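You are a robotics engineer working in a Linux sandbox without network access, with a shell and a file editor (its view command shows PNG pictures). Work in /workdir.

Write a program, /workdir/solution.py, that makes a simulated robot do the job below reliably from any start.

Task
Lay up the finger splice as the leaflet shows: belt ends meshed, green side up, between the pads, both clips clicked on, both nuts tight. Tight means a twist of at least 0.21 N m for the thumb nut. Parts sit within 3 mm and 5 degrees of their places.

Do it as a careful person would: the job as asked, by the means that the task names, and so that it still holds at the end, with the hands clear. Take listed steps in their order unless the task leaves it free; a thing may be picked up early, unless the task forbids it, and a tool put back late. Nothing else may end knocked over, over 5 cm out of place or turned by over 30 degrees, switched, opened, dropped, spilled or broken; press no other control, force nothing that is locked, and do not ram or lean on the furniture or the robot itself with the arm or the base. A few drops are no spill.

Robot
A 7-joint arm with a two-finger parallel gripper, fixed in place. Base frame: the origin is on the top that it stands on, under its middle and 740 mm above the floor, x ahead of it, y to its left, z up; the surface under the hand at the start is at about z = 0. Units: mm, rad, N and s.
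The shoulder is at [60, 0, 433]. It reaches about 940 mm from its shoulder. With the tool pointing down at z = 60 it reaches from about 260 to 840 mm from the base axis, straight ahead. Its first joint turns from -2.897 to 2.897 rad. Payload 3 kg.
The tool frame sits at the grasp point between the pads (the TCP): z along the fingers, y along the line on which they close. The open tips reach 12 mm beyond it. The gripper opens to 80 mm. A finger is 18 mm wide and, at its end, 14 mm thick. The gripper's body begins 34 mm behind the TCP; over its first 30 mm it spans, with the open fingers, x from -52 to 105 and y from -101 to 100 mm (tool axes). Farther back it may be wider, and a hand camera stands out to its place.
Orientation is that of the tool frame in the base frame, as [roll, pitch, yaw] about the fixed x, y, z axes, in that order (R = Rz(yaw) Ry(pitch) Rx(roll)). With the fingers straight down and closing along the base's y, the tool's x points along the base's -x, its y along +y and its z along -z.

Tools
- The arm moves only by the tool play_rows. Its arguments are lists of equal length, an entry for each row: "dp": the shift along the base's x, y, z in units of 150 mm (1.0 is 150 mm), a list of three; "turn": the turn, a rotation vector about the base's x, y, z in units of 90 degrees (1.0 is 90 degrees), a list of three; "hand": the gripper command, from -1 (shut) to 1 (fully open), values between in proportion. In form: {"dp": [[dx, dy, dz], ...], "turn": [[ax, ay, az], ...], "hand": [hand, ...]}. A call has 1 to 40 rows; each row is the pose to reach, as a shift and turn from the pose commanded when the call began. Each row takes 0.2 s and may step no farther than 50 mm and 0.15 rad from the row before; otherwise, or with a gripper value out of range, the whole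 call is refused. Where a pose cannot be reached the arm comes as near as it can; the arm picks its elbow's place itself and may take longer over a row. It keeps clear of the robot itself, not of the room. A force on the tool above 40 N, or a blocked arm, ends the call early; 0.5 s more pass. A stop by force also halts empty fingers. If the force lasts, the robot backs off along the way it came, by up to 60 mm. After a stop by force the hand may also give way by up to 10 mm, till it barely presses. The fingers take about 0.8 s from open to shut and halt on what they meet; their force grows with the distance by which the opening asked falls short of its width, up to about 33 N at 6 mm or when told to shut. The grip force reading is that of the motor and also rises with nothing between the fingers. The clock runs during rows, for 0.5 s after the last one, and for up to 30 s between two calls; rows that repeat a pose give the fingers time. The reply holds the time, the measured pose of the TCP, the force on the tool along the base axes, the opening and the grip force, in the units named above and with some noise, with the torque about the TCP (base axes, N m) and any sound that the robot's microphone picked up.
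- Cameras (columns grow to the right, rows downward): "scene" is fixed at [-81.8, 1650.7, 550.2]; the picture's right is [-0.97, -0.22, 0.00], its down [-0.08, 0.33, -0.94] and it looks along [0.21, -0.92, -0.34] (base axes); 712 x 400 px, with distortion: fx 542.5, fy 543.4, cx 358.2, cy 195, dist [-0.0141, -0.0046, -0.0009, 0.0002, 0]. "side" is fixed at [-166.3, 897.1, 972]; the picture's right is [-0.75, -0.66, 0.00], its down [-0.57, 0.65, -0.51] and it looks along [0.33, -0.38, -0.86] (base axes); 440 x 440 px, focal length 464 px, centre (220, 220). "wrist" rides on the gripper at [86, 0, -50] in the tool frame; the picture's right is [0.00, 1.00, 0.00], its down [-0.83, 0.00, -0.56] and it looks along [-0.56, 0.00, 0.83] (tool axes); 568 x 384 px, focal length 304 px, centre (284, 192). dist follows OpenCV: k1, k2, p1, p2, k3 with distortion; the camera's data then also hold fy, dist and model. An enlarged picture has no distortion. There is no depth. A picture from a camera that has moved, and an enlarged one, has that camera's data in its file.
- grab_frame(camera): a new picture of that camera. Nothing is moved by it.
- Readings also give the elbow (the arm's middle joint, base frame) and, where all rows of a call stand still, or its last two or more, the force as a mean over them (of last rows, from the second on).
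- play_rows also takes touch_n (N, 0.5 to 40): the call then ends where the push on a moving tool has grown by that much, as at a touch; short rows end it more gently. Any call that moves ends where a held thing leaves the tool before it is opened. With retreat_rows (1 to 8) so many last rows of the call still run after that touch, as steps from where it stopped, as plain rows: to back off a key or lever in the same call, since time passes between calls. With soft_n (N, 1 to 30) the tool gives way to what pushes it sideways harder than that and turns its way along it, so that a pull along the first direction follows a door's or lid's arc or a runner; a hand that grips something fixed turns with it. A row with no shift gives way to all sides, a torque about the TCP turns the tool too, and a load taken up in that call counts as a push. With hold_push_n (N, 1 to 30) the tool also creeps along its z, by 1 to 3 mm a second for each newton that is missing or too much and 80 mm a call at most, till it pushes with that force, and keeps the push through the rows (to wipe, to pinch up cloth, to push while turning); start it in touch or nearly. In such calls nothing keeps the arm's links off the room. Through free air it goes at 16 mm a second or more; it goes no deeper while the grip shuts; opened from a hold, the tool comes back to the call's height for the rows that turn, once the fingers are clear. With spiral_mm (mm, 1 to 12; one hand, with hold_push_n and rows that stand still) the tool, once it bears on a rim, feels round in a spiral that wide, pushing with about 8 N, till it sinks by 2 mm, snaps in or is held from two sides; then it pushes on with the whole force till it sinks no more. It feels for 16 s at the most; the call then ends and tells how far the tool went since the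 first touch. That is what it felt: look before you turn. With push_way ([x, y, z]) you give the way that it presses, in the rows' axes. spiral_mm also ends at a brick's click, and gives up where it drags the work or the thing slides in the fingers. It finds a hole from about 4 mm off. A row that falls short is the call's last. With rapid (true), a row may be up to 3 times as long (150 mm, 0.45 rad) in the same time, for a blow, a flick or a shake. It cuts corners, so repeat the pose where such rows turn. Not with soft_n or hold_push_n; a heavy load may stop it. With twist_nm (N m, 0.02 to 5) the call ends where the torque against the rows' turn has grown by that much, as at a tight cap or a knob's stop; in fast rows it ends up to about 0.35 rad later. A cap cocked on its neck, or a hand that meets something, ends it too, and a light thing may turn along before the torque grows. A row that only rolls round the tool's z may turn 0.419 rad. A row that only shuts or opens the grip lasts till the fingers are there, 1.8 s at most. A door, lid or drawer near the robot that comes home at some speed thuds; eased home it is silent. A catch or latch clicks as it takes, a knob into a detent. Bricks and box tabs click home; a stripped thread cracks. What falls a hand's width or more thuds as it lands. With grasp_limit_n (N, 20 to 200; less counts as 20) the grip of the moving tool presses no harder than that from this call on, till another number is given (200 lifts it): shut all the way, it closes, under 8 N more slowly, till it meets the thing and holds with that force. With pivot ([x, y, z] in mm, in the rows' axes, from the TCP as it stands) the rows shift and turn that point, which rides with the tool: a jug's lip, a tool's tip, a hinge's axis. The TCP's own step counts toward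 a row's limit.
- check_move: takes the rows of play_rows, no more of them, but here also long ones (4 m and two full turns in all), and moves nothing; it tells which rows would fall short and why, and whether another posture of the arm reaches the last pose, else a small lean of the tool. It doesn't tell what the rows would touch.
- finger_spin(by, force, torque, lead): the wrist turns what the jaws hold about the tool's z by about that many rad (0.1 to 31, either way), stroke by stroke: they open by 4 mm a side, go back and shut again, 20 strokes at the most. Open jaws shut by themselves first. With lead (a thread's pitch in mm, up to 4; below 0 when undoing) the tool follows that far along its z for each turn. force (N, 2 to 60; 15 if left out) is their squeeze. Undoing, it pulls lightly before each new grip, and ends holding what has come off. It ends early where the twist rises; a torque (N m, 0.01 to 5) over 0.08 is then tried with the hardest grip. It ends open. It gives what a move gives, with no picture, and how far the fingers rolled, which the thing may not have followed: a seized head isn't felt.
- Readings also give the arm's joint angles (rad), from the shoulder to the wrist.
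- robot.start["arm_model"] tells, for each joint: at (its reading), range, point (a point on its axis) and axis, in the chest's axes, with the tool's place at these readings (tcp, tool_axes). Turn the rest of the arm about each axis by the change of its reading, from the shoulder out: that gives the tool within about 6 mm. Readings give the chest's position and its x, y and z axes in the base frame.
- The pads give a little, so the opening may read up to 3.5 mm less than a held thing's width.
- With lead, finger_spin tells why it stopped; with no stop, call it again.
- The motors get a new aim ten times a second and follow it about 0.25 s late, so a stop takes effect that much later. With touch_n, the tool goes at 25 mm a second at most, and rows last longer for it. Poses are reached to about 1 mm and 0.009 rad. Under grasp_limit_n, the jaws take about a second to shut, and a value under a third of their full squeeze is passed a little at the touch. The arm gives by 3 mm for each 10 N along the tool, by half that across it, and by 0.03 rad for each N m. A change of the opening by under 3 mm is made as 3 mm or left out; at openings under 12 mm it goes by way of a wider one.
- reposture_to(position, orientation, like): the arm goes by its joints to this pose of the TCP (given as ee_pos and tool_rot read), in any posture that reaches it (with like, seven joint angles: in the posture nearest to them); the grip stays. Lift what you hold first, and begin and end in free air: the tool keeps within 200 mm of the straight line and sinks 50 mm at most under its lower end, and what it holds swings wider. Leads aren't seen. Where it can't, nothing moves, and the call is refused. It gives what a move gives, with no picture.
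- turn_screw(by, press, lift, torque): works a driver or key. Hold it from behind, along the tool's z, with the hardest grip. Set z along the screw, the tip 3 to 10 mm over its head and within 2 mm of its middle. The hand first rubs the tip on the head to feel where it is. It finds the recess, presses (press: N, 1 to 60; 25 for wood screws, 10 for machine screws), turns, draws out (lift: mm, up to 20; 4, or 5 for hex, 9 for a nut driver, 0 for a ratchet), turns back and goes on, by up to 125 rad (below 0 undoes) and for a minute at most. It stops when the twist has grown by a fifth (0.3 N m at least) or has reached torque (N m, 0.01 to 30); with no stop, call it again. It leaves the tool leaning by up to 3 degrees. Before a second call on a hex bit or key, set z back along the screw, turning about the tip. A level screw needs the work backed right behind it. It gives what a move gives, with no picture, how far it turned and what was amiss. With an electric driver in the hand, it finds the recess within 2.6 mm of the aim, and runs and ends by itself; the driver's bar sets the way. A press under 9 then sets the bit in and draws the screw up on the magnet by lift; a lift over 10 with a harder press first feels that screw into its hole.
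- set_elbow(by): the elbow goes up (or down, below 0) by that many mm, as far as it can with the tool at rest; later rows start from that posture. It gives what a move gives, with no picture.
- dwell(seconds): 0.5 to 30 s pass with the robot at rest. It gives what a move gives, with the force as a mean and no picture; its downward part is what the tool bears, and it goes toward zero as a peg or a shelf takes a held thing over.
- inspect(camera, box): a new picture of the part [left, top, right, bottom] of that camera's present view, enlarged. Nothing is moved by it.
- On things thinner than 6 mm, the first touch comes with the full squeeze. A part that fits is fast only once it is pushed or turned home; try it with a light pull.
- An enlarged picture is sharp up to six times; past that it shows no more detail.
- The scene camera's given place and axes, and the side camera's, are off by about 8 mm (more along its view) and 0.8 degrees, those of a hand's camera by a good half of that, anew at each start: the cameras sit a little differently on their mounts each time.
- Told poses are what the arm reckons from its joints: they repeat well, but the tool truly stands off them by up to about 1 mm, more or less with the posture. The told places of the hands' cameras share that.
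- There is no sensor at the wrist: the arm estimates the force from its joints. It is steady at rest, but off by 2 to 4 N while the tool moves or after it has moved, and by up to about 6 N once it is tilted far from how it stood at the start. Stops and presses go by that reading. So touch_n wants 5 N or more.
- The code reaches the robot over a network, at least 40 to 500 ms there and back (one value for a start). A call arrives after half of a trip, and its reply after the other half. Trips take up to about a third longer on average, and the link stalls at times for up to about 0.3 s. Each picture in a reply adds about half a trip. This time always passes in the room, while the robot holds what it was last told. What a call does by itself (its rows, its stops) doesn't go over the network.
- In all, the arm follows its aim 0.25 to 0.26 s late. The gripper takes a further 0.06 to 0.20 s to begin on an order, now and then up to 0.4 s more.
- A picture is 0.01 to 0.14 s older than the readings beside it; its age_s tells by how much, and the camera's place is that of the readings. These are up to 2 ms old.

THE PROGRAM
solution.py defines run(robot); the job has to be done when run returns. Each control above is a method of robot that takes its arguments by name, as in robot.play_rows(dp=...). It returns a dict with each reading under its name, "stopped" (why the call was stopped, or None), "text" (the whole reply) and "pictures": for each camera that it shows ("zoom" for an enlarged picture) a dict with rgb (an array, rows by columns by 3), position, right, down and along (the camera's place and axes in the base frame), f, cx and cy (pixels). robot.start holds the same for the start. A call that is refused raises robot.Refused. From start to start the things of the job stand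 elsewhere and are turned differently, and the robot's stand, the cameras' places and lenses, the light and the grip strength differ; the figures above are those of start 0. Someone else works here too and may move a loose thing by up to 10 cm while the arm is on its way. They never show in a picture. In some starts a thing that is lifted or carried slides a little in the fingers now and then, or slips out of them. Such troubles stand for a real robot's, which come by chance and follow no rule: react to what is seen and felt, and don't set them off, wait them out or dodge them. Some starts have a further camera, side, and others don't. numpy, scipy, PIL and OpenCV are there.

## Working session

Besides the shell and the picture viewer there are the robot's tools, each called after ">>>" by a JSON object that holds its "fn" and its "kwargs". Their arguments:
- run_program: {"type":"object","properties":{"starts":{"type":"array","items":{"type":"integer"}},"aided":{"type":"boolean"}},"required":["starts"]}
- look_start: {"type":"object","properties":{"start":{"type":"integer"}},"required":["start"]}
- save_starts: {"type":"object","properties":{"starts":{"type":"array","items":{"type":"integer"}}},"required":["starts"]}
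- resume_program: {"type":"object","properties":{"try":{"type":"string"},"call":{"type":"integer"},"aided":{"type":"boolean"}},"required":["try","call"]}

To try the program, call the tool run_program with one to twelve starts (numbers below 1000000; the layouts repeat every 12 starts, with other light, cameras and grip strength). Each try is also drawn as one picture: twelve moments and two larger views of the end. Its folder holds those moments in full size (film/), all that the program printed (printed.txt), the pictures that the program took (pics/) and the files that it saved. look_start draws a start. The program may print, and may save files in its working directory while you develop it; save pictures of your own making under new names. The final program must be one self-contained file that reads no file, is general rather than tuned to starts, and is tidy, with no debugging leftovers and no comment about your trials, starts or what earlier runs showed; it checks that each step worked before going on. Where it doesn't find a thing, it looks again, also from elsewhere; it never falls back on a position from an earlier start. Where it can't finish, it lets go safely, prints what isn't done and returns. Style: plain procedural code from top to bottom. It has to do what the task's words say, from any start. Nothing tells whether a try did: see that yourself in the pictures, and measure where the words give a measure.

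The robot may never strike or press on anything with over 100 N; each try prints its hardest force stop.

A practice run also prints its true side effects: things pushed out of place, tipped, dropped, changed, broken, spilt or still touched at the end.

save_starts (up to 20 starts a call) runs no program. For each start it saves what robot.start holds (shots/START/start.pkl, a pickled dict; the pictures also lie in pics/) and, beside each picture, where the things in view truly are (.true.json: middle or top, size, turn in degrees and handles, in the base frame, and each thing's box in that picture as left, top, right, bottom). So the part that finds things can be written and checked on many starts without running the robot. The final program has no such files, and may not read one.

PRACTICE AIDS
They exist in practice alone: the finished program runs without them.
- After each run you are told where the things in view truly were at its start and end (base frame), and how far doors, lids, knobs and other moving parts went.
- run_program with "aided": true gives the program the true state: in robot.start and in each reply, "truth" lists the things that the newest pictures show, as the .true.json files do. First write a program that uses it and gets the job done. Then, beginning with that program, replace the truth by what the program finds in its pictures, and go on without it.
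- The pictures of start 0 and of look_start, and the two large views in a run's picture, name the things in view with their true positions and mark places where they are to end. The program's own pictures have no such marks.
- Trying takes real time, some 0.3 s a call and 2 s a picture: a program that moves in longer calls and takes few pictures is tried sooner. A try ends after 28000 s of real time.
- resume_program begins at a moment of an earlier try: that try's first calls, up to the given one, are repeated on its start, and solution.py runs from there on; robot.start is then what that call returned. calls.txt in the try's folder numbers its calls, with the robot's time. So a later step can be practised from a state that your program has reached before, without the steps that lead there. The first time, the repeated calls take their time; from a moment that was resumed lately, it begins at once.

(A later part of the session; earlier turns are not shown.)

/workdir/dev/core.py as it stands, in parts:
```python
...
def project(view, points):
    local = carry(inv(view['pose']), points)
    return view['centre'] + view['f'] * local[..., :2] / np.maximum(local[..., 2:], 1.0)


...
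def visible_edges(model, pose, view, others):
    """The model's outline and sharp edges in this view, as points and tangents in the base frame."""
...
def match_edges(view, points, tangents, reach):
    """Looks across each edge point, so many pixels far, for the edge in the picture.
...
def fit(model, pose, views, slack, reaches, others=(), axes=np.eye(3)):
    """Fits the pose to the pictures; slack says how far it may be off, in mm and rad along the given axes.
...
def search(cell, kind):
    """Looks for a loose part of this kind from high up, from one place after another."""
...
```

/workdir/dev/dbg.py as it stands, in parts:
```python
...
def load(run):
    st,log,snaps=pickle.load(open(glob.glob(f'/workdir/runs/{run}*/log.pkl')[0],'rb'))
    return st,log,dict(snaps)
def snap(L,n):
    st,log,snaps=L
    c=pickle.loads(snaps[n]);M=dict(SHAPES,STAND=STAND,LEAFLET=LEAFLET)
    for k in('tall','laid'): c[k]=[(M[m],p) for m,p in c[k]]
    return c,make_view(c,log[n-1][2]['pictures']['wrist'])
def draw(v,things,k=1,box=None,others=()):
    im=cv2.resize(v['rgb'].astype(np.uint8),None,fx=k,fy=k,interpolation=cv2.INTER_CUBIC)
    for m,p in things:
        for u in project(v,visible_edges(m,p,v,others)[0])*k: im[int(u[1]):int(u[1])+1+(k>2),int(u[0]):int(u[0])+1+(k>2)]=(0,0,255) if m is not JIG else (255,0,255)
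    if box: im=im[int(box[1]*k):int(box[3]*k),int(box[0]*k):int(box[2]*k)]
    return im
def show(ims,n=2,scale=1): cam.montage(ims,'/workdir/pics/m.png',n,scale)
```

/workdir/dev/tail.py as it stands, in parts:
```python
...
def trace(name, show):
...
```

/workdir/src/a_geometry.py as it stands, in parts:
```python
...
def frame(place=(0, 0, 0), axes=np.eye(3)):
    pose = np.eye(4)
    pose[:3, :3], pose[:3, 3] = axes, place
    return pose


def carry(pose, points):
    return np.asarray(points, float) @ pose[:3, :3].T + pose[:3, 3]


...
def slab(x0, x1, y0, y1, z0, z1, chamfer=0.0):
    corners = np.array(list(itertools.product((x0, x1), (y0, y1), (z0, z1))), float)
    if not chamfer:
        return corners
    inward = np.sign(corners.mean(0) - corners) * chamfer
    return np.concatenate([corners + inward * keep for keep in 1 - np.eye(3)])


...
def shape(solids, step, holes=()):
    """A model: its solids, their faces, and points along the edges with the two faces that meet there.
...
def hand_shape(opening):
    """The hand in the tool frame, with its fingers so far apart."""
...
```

```bash
cd /workdir; python3 - <<'P'
import sys; sys.path.insert(0,'dev')
from dbg import *
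L=load('021_start18')
for n in list(range(53,60))+list(range(233,240))+list(range(458,479)):
    name,kw,r=L[1][n-1]
    if 'ee_pos' in r: print(n,name,len(kw.get('dp',[])),kw.get('touch_n'),r['ee_pos'],r['tool_rot'],r['ft_force'],np.round(r['joint angles'],2),r['elbow'],str(r['stopped'])[:30])
print(L[1][57][2]['text'])
print(np.array(L[1][57][1]['dp'])*150)
P
```

```text
53 play_rows 3 None [343.0, 280.9, 95.3] [3.138, 0.005, -1.555] [0.2, -0.8, -0.1] [ 0.52  0.46  0.13  2.61 -0.64  0.09 -0.32] [242.0, 115.1, 679.0] None
55 play_rows 4 None [341.8, 280.3, 59.8] [-3.141, 0.014, -1.555] [-1.2, 0.3, -1.6] [ 0.64  0.59 -0.    2.56 -0.69 -0.02 -0.26] [256.0, 144.9, 650.0] None
57 play_rows 3 None [341.3, 280.8, 30.0] [-3.141, 0.014, -1.555] [0.3, 0.0, 0.5] [ 0.72  0.69 -0.07  2.51 -0.69 -0.09 -0.24] [263.7, 169.1, 624.1] None
58 play_rows 8 7 [342.1, 280.7, 17.1] [3.142, 0.013, -1.555] [1.1, 0.4, 1.0] [ 0.74  0.74 -0.09  2.48 -0.68 -0.11 -0.24] [268.2, 178.0, 611.9] stopped in row 8: the force on
59 play_rows 5 None [342.0, 280.7, 17.1] [3.142, 0.013, -1.555] [0.7, 0.2, 0.3] [ 0.74  0.74 -0.09  2.48 -0.68 -0.11 -0.24] [268.2, 178.0, 611.9] None
233 play_rows 7 None [341.9, 279.8, 75.7] [-3.133, -0.003, -1.532] [0.8, 0.2, 0.2] [ 0.52  0.54  0.09  2.56 -0.89  0.07 -0.13] [258.0, 121.9, 661.9] None
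236 play_rows 11 None [409.4, 84.6, 97.4] [-3.141, 0.0, -0.787] [-0.8, -1.2, -1.1] [-0.2   0.45  0.2   2.66 -1.1   0.1  -1.27] [268.9, -23.9, 683.0] None
237 play_rows 9 12 [410.0, 84.7, 59.1] [-3.141, 0.0, -0.778] [0.6, 0.7, -0.6] [-0.01  0.59  0.01  2.55 -1.31  0.   -1.06] [304.0, -1.9, 650.0] None
239 play_rows 15 10 [411.1, 83.6, 34.7] [-3.14, -0.002, -0.777] [-0.6, 0.2, 1.7] [ 0.1   0.69 -0.1   2.46 -1.49 -0.06 -0.85] [324.1, 18.0, 624.9] None
459 play_rows 7 None [408.9, 86.0, 94.2] [3.119, 0.007, -0.789] [-1.0, -0.1, -2.3] [-0.28  0.47  0.29  2.64 -1.12  0.16 -1.26] [271.0, -37.0, 678.8] None
460 play_rows 3 12 [409.3, 85.7, 86.4] [3.117, 0.007, -0.789] [-1.2, -0.3, -1.9] [-0.25  0.5   0.26  2.62 -1.16  0.14 -1.22] [279.0, -35.2, 673.0] None
462 play_rows 19 10 [409.5, 85.1, 56.2] [3.122, 0.009, -0.782] [0.3, -0.7, -1.3] [-0.14  0.6   0.13  2.54 -1.32  0.08 -1.07] [306.1, -24.0, 647.0] stopped in row 19: the force o
463 play_rows 6 None [409.7, 85.6, 83.5] [3.122, 0.009, -0.782] [-0.4, -0.9, -2.1] [-0.24  0.51  0.24  2.62 -1.18  0.13 -1.21] [282.0, -33.9, 669.7] None
465 play_rows 4 None [409.9, 84.3, 93.6] [3.122, 0.009, -0.782] [1.1, -0.6, -1.1] [-0.28  0.47  0.28  2.64 -1.12  0.15 -1.27] [272.1, -37.0, 679.2] None
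466 play_rows 3 12 [410.3, 84.8, 85.6] [3.122, 0.009, -0.782] [0.1, -0.1, -1.0] [-0.25  0.5   0.25  2.62 -1.16  0.14 -1.23] [280.0, -34.9, 672.0] None
468 play_rows 2 12 [409.4, 86.1, 82.9] [3.122, 0.009, -0.784] [0.4, -0.3, -0.7] [-0.23  0.51  0.23  2.62 -1.18  0.13 -1.21] [282.0, -33.0, 669.8] None
470 play_rows 18 10 [409.0, 84.7, 66.6] [3.122, 0.009, -0.782] [0.5, -2.2, -1.0] [-0.17  0.56  0.16  2.57 -1.27  0.1  -1.12] [297.0, -27.1, 656.0] stopped in row 12: the force o
471 play_rows 4 None [408.8, 85.7, 83.2] [3.122, 0.009, -0.782] [1.0, -0.8, -1.3] [-0.23  0.51  0.23  2.62 -1.18  0.13 -1.21] [281.9, -32.9, 670.0] None
473 play_rows 4 None [408.9, 85.2, 93.9] [3.122, 0.009, -0.782] [0.7, -0.7, -1.5] [-0.27  0.47  0.28  2.64 -1.12  0.15 -1.27] [272.0, -35.9, 678.9] None
474 play_rows 3 12 [409.0, 85.6, 86.1] [3.122, 0.009, -0.782] [-0.5, -0.3, -0.3] [-0.24  0.5   0.24  2.62 -1.16  0.13 -1.23] [278.8, -34.0, 673.1] None
476 play_rows 2 12 [408.3, 85.8, 83.8] [3.122, 0.009, -0.782] [0.5, 0.3, -1.0] [-0.23  0.5   0.23  2.62 -1.18  0.13 -1.21] [281.0, -32.9, 671.1] None
478 play_rows 18 10 [409.0, 86.5, 81.7] [3.122, 0.009, -0.782] [0.4, 0.2, -0.6] [-0.22  0.51  0.22  2.61 -1.18  0.13 -1.2 ] [282.9, -32.0, 669.0] stopped in row 5: the force on
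time: 116.3
ee_pos: [342.1, 280.7, 17.1]
tool_rot: [3.142, 0.013, -1.555]
ft_force: [1.1, 0.4, 1.0]
ft_torque: [-0.03, 0.23, 0.1]
grip_width: 53.0
grasp_force: 29.5
joint angles: [0.737, 0.738, -0.089, 2.484, -0.682, -0.112, -0.236]
elbow: [268.2, 178.0, 611.9]
joints allow a turn about the tool's z of: [4.014, -4.014]
chest position: [-0.0, -0.0, 432.9]
chest axes: [[1.0, 0.0, 0.0], [0.0, 1.0, 0.0], [0.0, 0.0, 1.0]]
stopped in row 8: the force on the tool changed by as much as was asked; the commanded pose now lies on the row's line, as far along as the tool got
[[  0.     0.    -2.14]
 [  0.     0.    -4.29]
 [  0.     0.    -6.43]
 [  0.     0.    -8.58]
 [  0.     0.   -10.72]
 [  0.     0.   -12.87]
 [  0.     0.   -15.01]
 [  0.     0.   -15.01]]
```

```bash
cd /workdir; python3 - <<'P'
import re,numpy as np
np.set_printoptions(precision=2,suppress=True,linewidth=200)
for s in range(12,24):
    T=open(f'runs/021_start{s}/trace.txt').read().split('\n')
    print(s,re.search(r'jig (.*?) pad',T[0]+' pad').group(1)[:100])
    out=[];last=None;low=[]
    for l in T:
        m=re.search(r'choose_grasp (\w+)',l)
        if m: kind=m.group(1)
        m=re.search(r'grip True.*held \[(.*?)\]',l)
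        if m: last=np.array(m.group(1).split(),float)
        m=re.search(r'check_hold True \[(.*?)\]',l)
        if m and last is not None:
            d=np.array(m.group(1).split(),float)-last; last=None
            out.append(f'{kind[0:2]}({d[0]:.1f},{d[1]:.1f},{d[2]:.1f})')
        m=re.search(r'lower (\w+) (\S+)',l)
        if m: low.append(m.group(1)[:2]+m.group(2))
    print('   ',' '.join(out[:5]+out[-4:])); print('   ',' '.join(low))
P
```

```text
12 [229.7 450.1  -0.1][ 0.  -0.  90.2] mount [ 84.8   0.7 -51.4][-33.9  -0.2  90.1]
    pa(-0.4,-0.0,-0.2) be(-0.4,-0.2,-0.1) be(0.1,-0.2,0.0) cl(-0.1,-0.1,0.1) cl(0.3,0.1,0.1) pa(0.3,0.3,-0.5) pl(0.3,-0.1,-0.1) nu(-0.7,-0.2,-0.1) nu(-1.3,-0.1,0.3)
    pa0.2 be0.3 be-0.2 cl1.6 cl2.0 pa0.6 pl-0.1 nu7.9 nu6.9
13 [480.8 226.3  -0.1][-0.1 -0.  45.2] mount [ 84.9  -2.2 -48.4][-34.   -0.2  90.1]
    pa(0.5,-0.1,0.0) be(0.2,-0.4,0.1) be(0.1,0.1,-0.2) be(-0.5,-0.1,0.1) cl(0.2,0.1,0.0) pa(-0.1,-0.2,0.1) pl(-0.1,-0.3,0.1) nu(0.1,0.5,0.0) nu(-0.4,-0.1,0.2)
    pa0.3 be0.2 be0.1 cl2.1 cl0.5 pa0.3 pl-0.3 nu7.7 nu7.6
14 [480.4 155.4   0.1][-0.   0.  45.3] mount [ 86.8  -0.  -44.7][-34.2   0.6  90.2]
    pa(0.4,-0.1,-0.1) be(0.1,0.1,-0.1) be(0.1,0.0,-0.1) cl(-0.4,-0.4,0.1) cl(-0.1,0.0,-0.1) pl(-0.1,0.2,-0.4) nu(-1.9,0.2,-0.1) nu(-0.3,0.1,-0.3) nu(-0.9,0.2,-0.1)
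    pa0.3 be-0.1 be0.2 cl2.0 cl0.7 pa0.2 pl-0.4 nu7.8 nu7.0
15 [480.1 155.1   0.3][ 0.   0.  44.9] mount [ 84.1   2.1 -58. ][-34.5   0.2  90.2]
    pa(1.0,0.1,-1.9) pa(0.4,0.5,-0.7) be(-0.2,0.7,0.0) be(0.4,0.2,-0.2) cl(-0.4,0.2,-0.1) pl(0.1,0.4,-1.6) nu(-0.9,0.2,-0.1) nu(-0.7,0.5,-0.3) nu(-0.7,0.4,0.0)
    pa0.0 be0.2 be0.3 cl1.6 cl1.5 pa0.2 pl-0.1 nu7.4 nu7.5
16 [409.9  84.9   0.2][ 0.  0. 45.] mount [ 89.1   0.1 -50.3][-33.9  -0.4  90. ]
    pa(0.2,0.4,-0.1) be(0.0,-0.5,0.0) be(0.1,0.4,-0.2) cl(0.4,0.0,0.0) cl(4.2,0.0,-2.8) pa(0.1,0.3,0.0) pa(0.5,0.0,-0.2) pl(0.4,0.2,-1.1) nu(0.3,-0.1,0.0)
    pa0.2 be-0.1 be0.0 cl1.9 cl0.6 pa0.5 pl-0.3 nu7.7
17 [480.9 154.8   0.1][-0.   0.  44.9] mount [ 87.9   1.7 -53.8][-34.2  -0.1  89.7]
    pa(1.3,0.0,-1.4) pa(0.2,0.2,-0.1) be(-0.3,0.3,-0.2) be(-0.1,-0.2,-0.1) cl(0.1,-0.1,-0.1) pl(0.0,0.5,-0.4) nu(-1.1,0.2,0.0) nu(-1.4,0.2,0.3) nu(-0.8,-0.2,-0.1)
    pa-0.0 be-0.2 be0.6 cl1.5 cl2.1 pa0.3 pl0.2 nu7.3 nu6.8
18 [409.5  85.4   0.8][ 0.1 -0.  45.1] mount [ 89.6   1.  -54.7][-34.8  -0.4  89.5]
    pa(-0.2,0.0,-0.1) pa(1.2,-0.2,-1.6) pa(1.0,-0.6,-1.6) pa(0.7,0.0,-1.3) pa(1.3,-0.4,-1.7) pl(0.0,-0.7,-1.4) nu(-1.5,-0.3,-0.1) nu(-1.7,0.0,-0.1) nu(-2.8,-0.4,-0.2)
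    pa0.4 be-0.3 be-0.5 be2.4 be0.0 be0.0 cl9.0 cl0.6 pa8.5 pa8.6 pa0.7 pl2.5 pl13.0 pl28.2 pl0.2 nu7.0 nu11.6 nu10.5
19 [229.5 449.5   0.3][ 0.  0. 90.] mount [ 87.2   4.7 -47.3][-34.   -0.4  89.6]
    pa(-0.1,0.4,-0.1) be(-0.2,0.4,0.0) be(-0.4,-0.2,0.0) be(-0.4,0.5,-0.1) cl(0.4,0.3,0.1) nu(-0.3,0.2,0.0) nu(-0.7,-0.1,0.0) nu(-0.8,0.1,-0.1) nu(-0.8,-0.1,0.1)
    pa1.1 be0.3 be-0.0 cl1.4 cl1.6 pa0.1 pl-0.3 nu7.5 nu18.0 nu18.0 nu18.0 nu16.8 nu16.5 nu16.5 nu17.7 nu16.9 nu16.7 nu17.6 nu16.6 nu16.5 nu17.6 nu17.5 nu17.4 nu17.1 nu17.0 nu17.0 nu17.5 nu16.2 nu16.4 nu17.5 nu16.2 nu16.2 nu18.0 nu16.6 nu16.6 nu16.6 nu16.6 nu16.0 nu16.6 nu16.6 nu16.6 nu16.6 nu16.7 nu16.7 nu17.7 nu17.2 nu17.2
20 [480.5 297.1  -0. ][ 0.  -0.  45.1] mount [ 94.6  -0.6 -54.1][-34.2  -0.3  89.9]
    pa(-0.6,0.0,-0.1) be(0.1,-0.5,0.1) be(-0.3,-0.4,0.0) cl(0.5,-0.2,0.1) cl(4.3,0.0,-2.8) pl(0.1,-0.2,-0.1) nu(-0.5,0.4,0.0) nu(0.3,0.4,0.1) nu(-0.8,-0.1,0.0)
    pa0.0 be0.1 be3.9 be4.8 be0.3 cl1.8 cl1.6 pa0.1 pl0.1 nu7.8 nu7.4
21 [ 449.9 -230.3   -0.1][-0.  -0.1  0. ] mount [ 88.1  -4.  -56.5][-34.5  -0.3  90.1]
    pa(1.4,-0.1,-1.9) pa(0.0,-0.1,0.0) be(-0.3,0.4,0.1) be(-0.2,0.0,0.1) cl(6.2,0.0,-4.6) pl(0.0,-0.2,-0.2) nu(-1.2,0.2,0.0) nu(-0.9,0.1,0.0) nu(-0.5,0.0,0.0)
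    pa0.0 be0.3 be0.4 cl1.9 cl1.9 pa0.1 pl-0.2 nu7.8 nu7.6
22 [480.5 155.3   0. ][-0.  -0.  45.1] mount [ 87.5  -2.8 -54. ][-34.1  -0.3  90. ]
    pa(0.0,0.1,0.0) be(0.0,-0.2,0.0) be(-0.4,0.2,-0.2) cl(-0.1,0.3,-0.3) cl(6.9,0.0,-5.1) pl(0.0,0.3,-0.7) nu(-1.1,-0.1,-0.1) nu(-0.3,-0.2,-0.2) nu(-0.9,-0.1,0.0)
    pa0.3 be-0.0 be4.9 be0.3 cl1.6 cl1.7 pa0.2 pl0.2 nu7.4 nu6.9
23 [ 450.2 -230.1   -0.1][-0. -0. -0.] mount [ 89.7  -2.2 -54.7][-34.5  -0.   89.6]
    pa(0.2,0.0,0.0) pa(0.1,-0.1,0.1) be(0.0,0.1,0.0) be(-0.2,-0.4,0.0) cl(0.0,0.1,0.0) pl(0.1,0.3,0.0) nu(-0.2,-0.3,0.0) nu(-2.6,0.1,1.3) nu(-1.0,0.3,0.6)
    pa-0.2 be0.4 be2.8 be0.6 cl1.9 cl0.8 pa-0.0 pl-0.3 nu7.9 nu7.2
```

```bash
cd /workdir; python3 - <<'P'
import sys; sys.path.insert(0,'dev')
from dbg import *
ims=[]
for s in (18,12):
    L=load(f'021_start{s}')
    ns=sorted(L[2])
    for want in (0,78):
        for n in ns[8:]:
            c,v=snap(L,n)
            if abs(v['opening']-want)<4: break
        im=cv2.resize(v['rgb'].astype(np.uint8),None,fx=2,fy=2,interpolation=cv2.INTER_CUBIC)
        H=hand_shape(v['opening'])
        pts=H['points'][(H['points'][:,2]>-36)&(np.abs(H['points'][:,0])<12)]
        for u in project(v,carry(v['tool'],pts))*2:
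            if 0<u[0]<1135 and 0<u[1]<767: im[int(u[1]):int(u[1])+2,int(u[0]):int(u[0])+2]=(255,0,0)
        ims.append(im[440:,150:986])
show(ims,2)
P
```

```text
(no output)
```

View /workdir/pics/m.png

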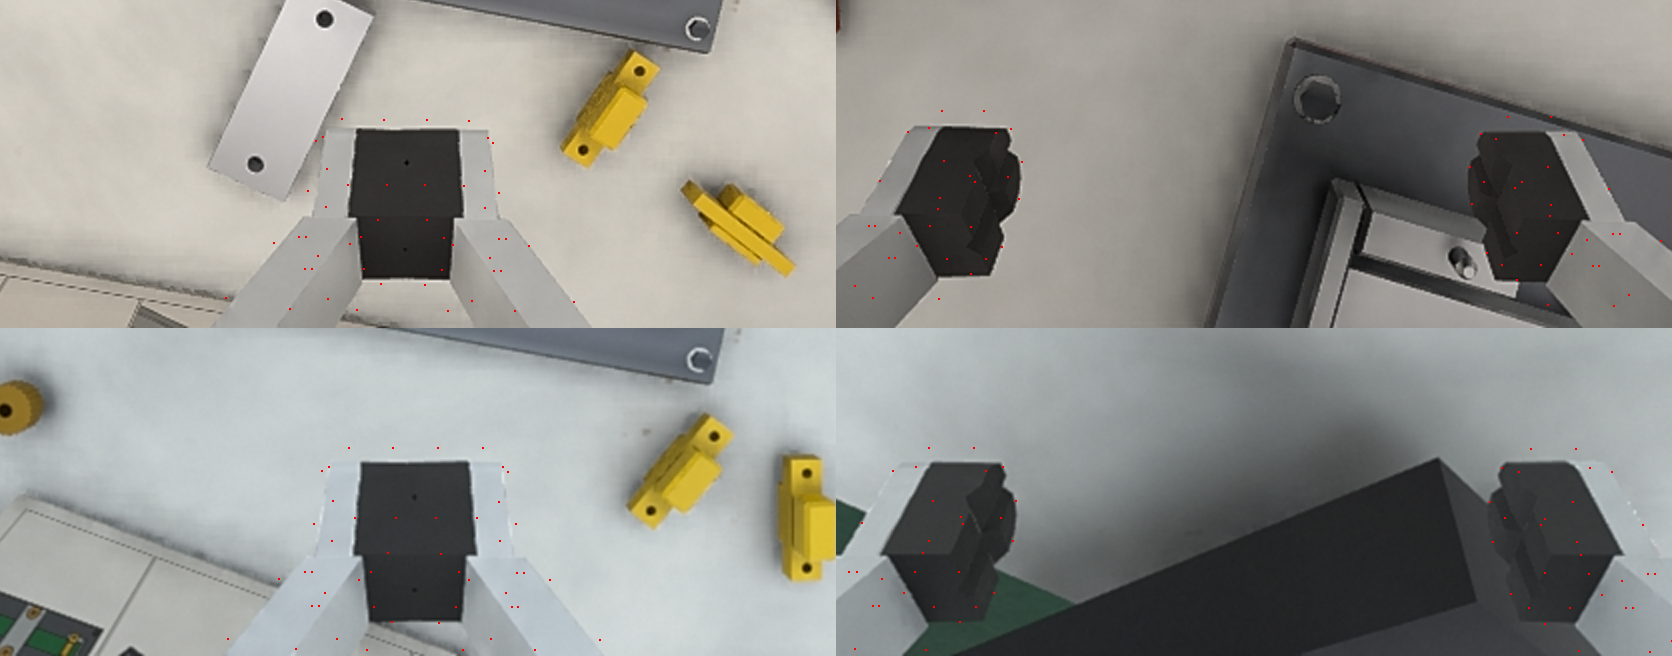

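```bash
cd /workdir; cat > /tmp/t20.py <<'P'
import sys; sys.path.insert(0,'/workdir/dev')
from dbg import *
D={}
for s in range(12,24):
    L=load(f'021_start{s}')
    ns=sorted(L[2])
    c,_=snap(L,[n for n in ns if n>30][0])
    vs=[]
    for n in ns:
        if n>26: break
        c2,v=snap(L,n)
        if v['opening']<2: vs.append(dict(v,pose=c['mount'],tool=frame((0,0,-1000))))
    D[s]=(c,vs)
pickle.dump(D,open('/tmp/fing.pkl','wb'))
P
python3 /tmp/t20.py; cat > /tmp/t21.py <<'P'
import sys; sys.path.insert(0,'/workdir/dev')
from dbg import *
D=pickle.load(open('/tmp/fing.pkl','rb'))
def run(p,verbose=False):
    M=shape([slab(p[0],p[1],-p[2],p[2],p[3],p[4])],1.0)
    R=[];S=[]
    for s,(c,vs) in D.items():
        pose,sup=fit(M,np.eye(4),vs[:4],(5,5,5,1e-4,1e-4,1e-4),(10,6,4,2,2))
        R.append(pose[:3,3]);S.append(sup)
        if verbose: print(s,pose[:3,3],round(sup,2),len(vs))
    return M,np.array(R),np.mean(S)
p=[-8.75,8.75,8.5,-7.5,10]
for p in ([-8.75,8.75,8.5,-7.5,10],[-8.75,8.75,8.5,-8.5,10],[-9,9,8.75,-8.5,9.5],[-8.75,8.75,8.5,-9,9]):
    M,R,S=run(p); print(p,np.median(R,0),R.std(0),S)
M,R,S=run(p,True)
show([draw(D[s][1][0],[(M,frame(R[s-12]))],6,(230,270,340,384)) for s in (12,18,15)],3)
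P
python3 /tmp/t21.py
```

```text
[-8.75, 8.75, 8.5, -7.5, 10] [-8.54 -0.06  6.07] [2.02 0.84 1.07] 0.5490086839333433
[-8.75, 8.75, 8.5, -8.5, 10] [-9.83 -0.01  7.62] [4.29 0.69 3.54] 0.5685320913164323
[-9, 9, 8.75, -8.5, 9.5] [-4.4   0.09  5.19] [3.29 0.53 2.44] 0.5666995089937163
[-8.75, 8.75, 8.5, -9, 9] [-5.45  0.02  5.08] [3.86 0.61 3.07] 0.5603134480594204
12 [-1.85 -0.03  2.08] 0.47 11
13 [-1.62  0.04  2.17] 0.53 11
14 [-1.92  0.12  1.94] 0.67 11
15 [-8.83 -0.66  7.88] 0.6 11
16 [-1.52 -0.08  1.57] 0.5 11
17 [-9.72 -0.74  8.06] 0.56 11
18 [-9.97  0.42  7.81] 0.6 11
19 [-1.82  0.    1.67] 0.57 11
20 [-9.78 -0.65  7.83] 0.6 11
21 [-9.2   1.35  8.36] 0.6 11
22 [-2.08  0.16  2.35] 0.46 11
23 [-9.52  1.04  8.57] 0.56 11
```

View /workdir/pics/m.png

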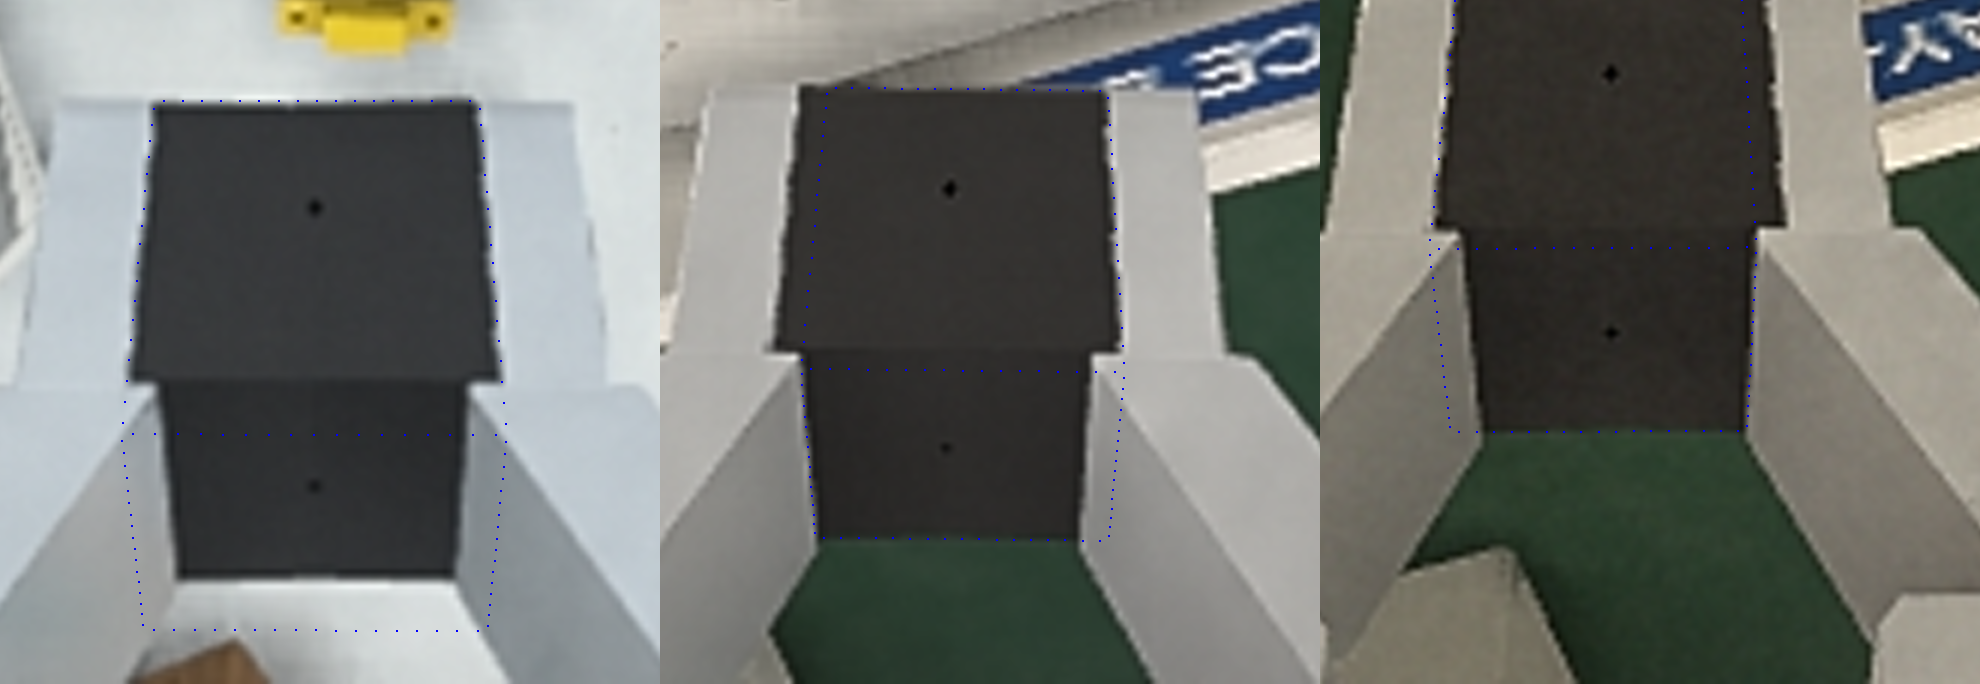

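```bash
cd /workdir; cat > /tmp/t21.py <<'P'
import sys; sys.path.insert(0,'/workdir/dev')
from dbg import *
D=pickle.load(open('/tmp/fing.pkl','rb'))
def model(p): return shape([slab(8.3,8.8,-p[0],p[0],p[1],p[2]), slab(p[3],8.3,-p[4],p[4],p[1],p[1]+0.5)],1.0)
def run(p,verbose=False,reach=(8,5,3,2,2)):
    M=model(p)
    R=[];S=[]
    for s,(c,vs) in D.items():
        pose,sup=fit(M,np.eye(4),vs[:4],(2,2,2,1e-4,1e-4,1e-4),reach)
        R.append(pose[:3,3]);S.append(sup)
        if verbose: print(s,pose[:3,3],round(sup,2),len(vs))
    return M,np.array(R),np.mean(S)
# direct parameter fit with zero pose offset
from scipy.optimize import least_squares
p=np.array([8.6,-5.3,10,-8.8,7.4])
for it,reach in enumerate((6,4,3,2,2)):
    M=model(p); rows=[]
    for s,(c,vs) in D.items():
        v=vs[1]; pts,tg=visible_edges(M,np.eye(4),v,())
        ac,miss,st=match_edges(v,pts,tg,reach)
        for q,t,a,m,k in zip(pts,tg,ac,miss,st):
            d=np.zeros((5,3))
            if abs(abs(q[1])-p[0])<1e-3: d[0,1]=np.sign(q[1])
            if abs(q[2]-p[1])<0.6: d[1,2]=1
            if abs(q[2]-p[2])<1e-3: d[2,2]=1
            if abs(q[0]-p[3])<1e-3: d[3,0]=1
            if abs(abs(q[1])-p[4])<1e-3: d[4,1]=np.sign(q[1])
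            J=(project(v,q+0.1*d)-project(v,q))@a/0.1
            if k>5: rows.append(np.r_[J,m])
    rows=np.array(rows); r=least_squares(lambda x:rows[:,:5]@x-rows[:,5],np.zeros(5),loss='soft_l1',f_scale=0.5); p=p+r.x; print(p)
M,R,S=run(p,True)
print(np.median(R,0),R.std(0),S)
show([draw(D[s][1][0],[(M,frame(R[s-12]))],4,(230,250,340,384)) for s in (12,18,15)],3)
P
python3 /tmp/t21.py
```

```text
[ 8.3  -5.74  9.44 -8.52  6.96]
[ 8.31 -5.75  9.42 -8.52  6.96]
[ 8.31 -5.75  9.42 -8.52  6.96]
[ 8.31 -5.76  9.42 -8.52  6.96]
[ 8.31 -5.76  9.43 -8.52  6.96]
12 [-0.02 -0.01  0.17] 0.98 11
13 [ 0.33 -0.    0.15] 0.97 11
14 [ 0.23  0.11 -0.15] 0.94 11
15 [ 0.05  0.37 -0.44] 0.98 11
16 [ 0.5  -0.07 -0.4 ] 0.97 11
17 [-0.21  0.25  0.01] 0.89 11
18 [-0.04 -0.27 -0.41] 0.97 11
19 [ 0.2   0.08 -0.33] 0.9 11
20 [ 0.3  0.1 -0.2] 0.97 11
21 [0.07 0.09 0.2 ] 0.95 11
22 [-0.09  0.1   0.25] 0.97 11
23 [-0.04 -0.02  0.48] 0.93 11
[ 0.06  0.09 -0.07] [0.2  0.15 0.29] 0.9525190951821387
```

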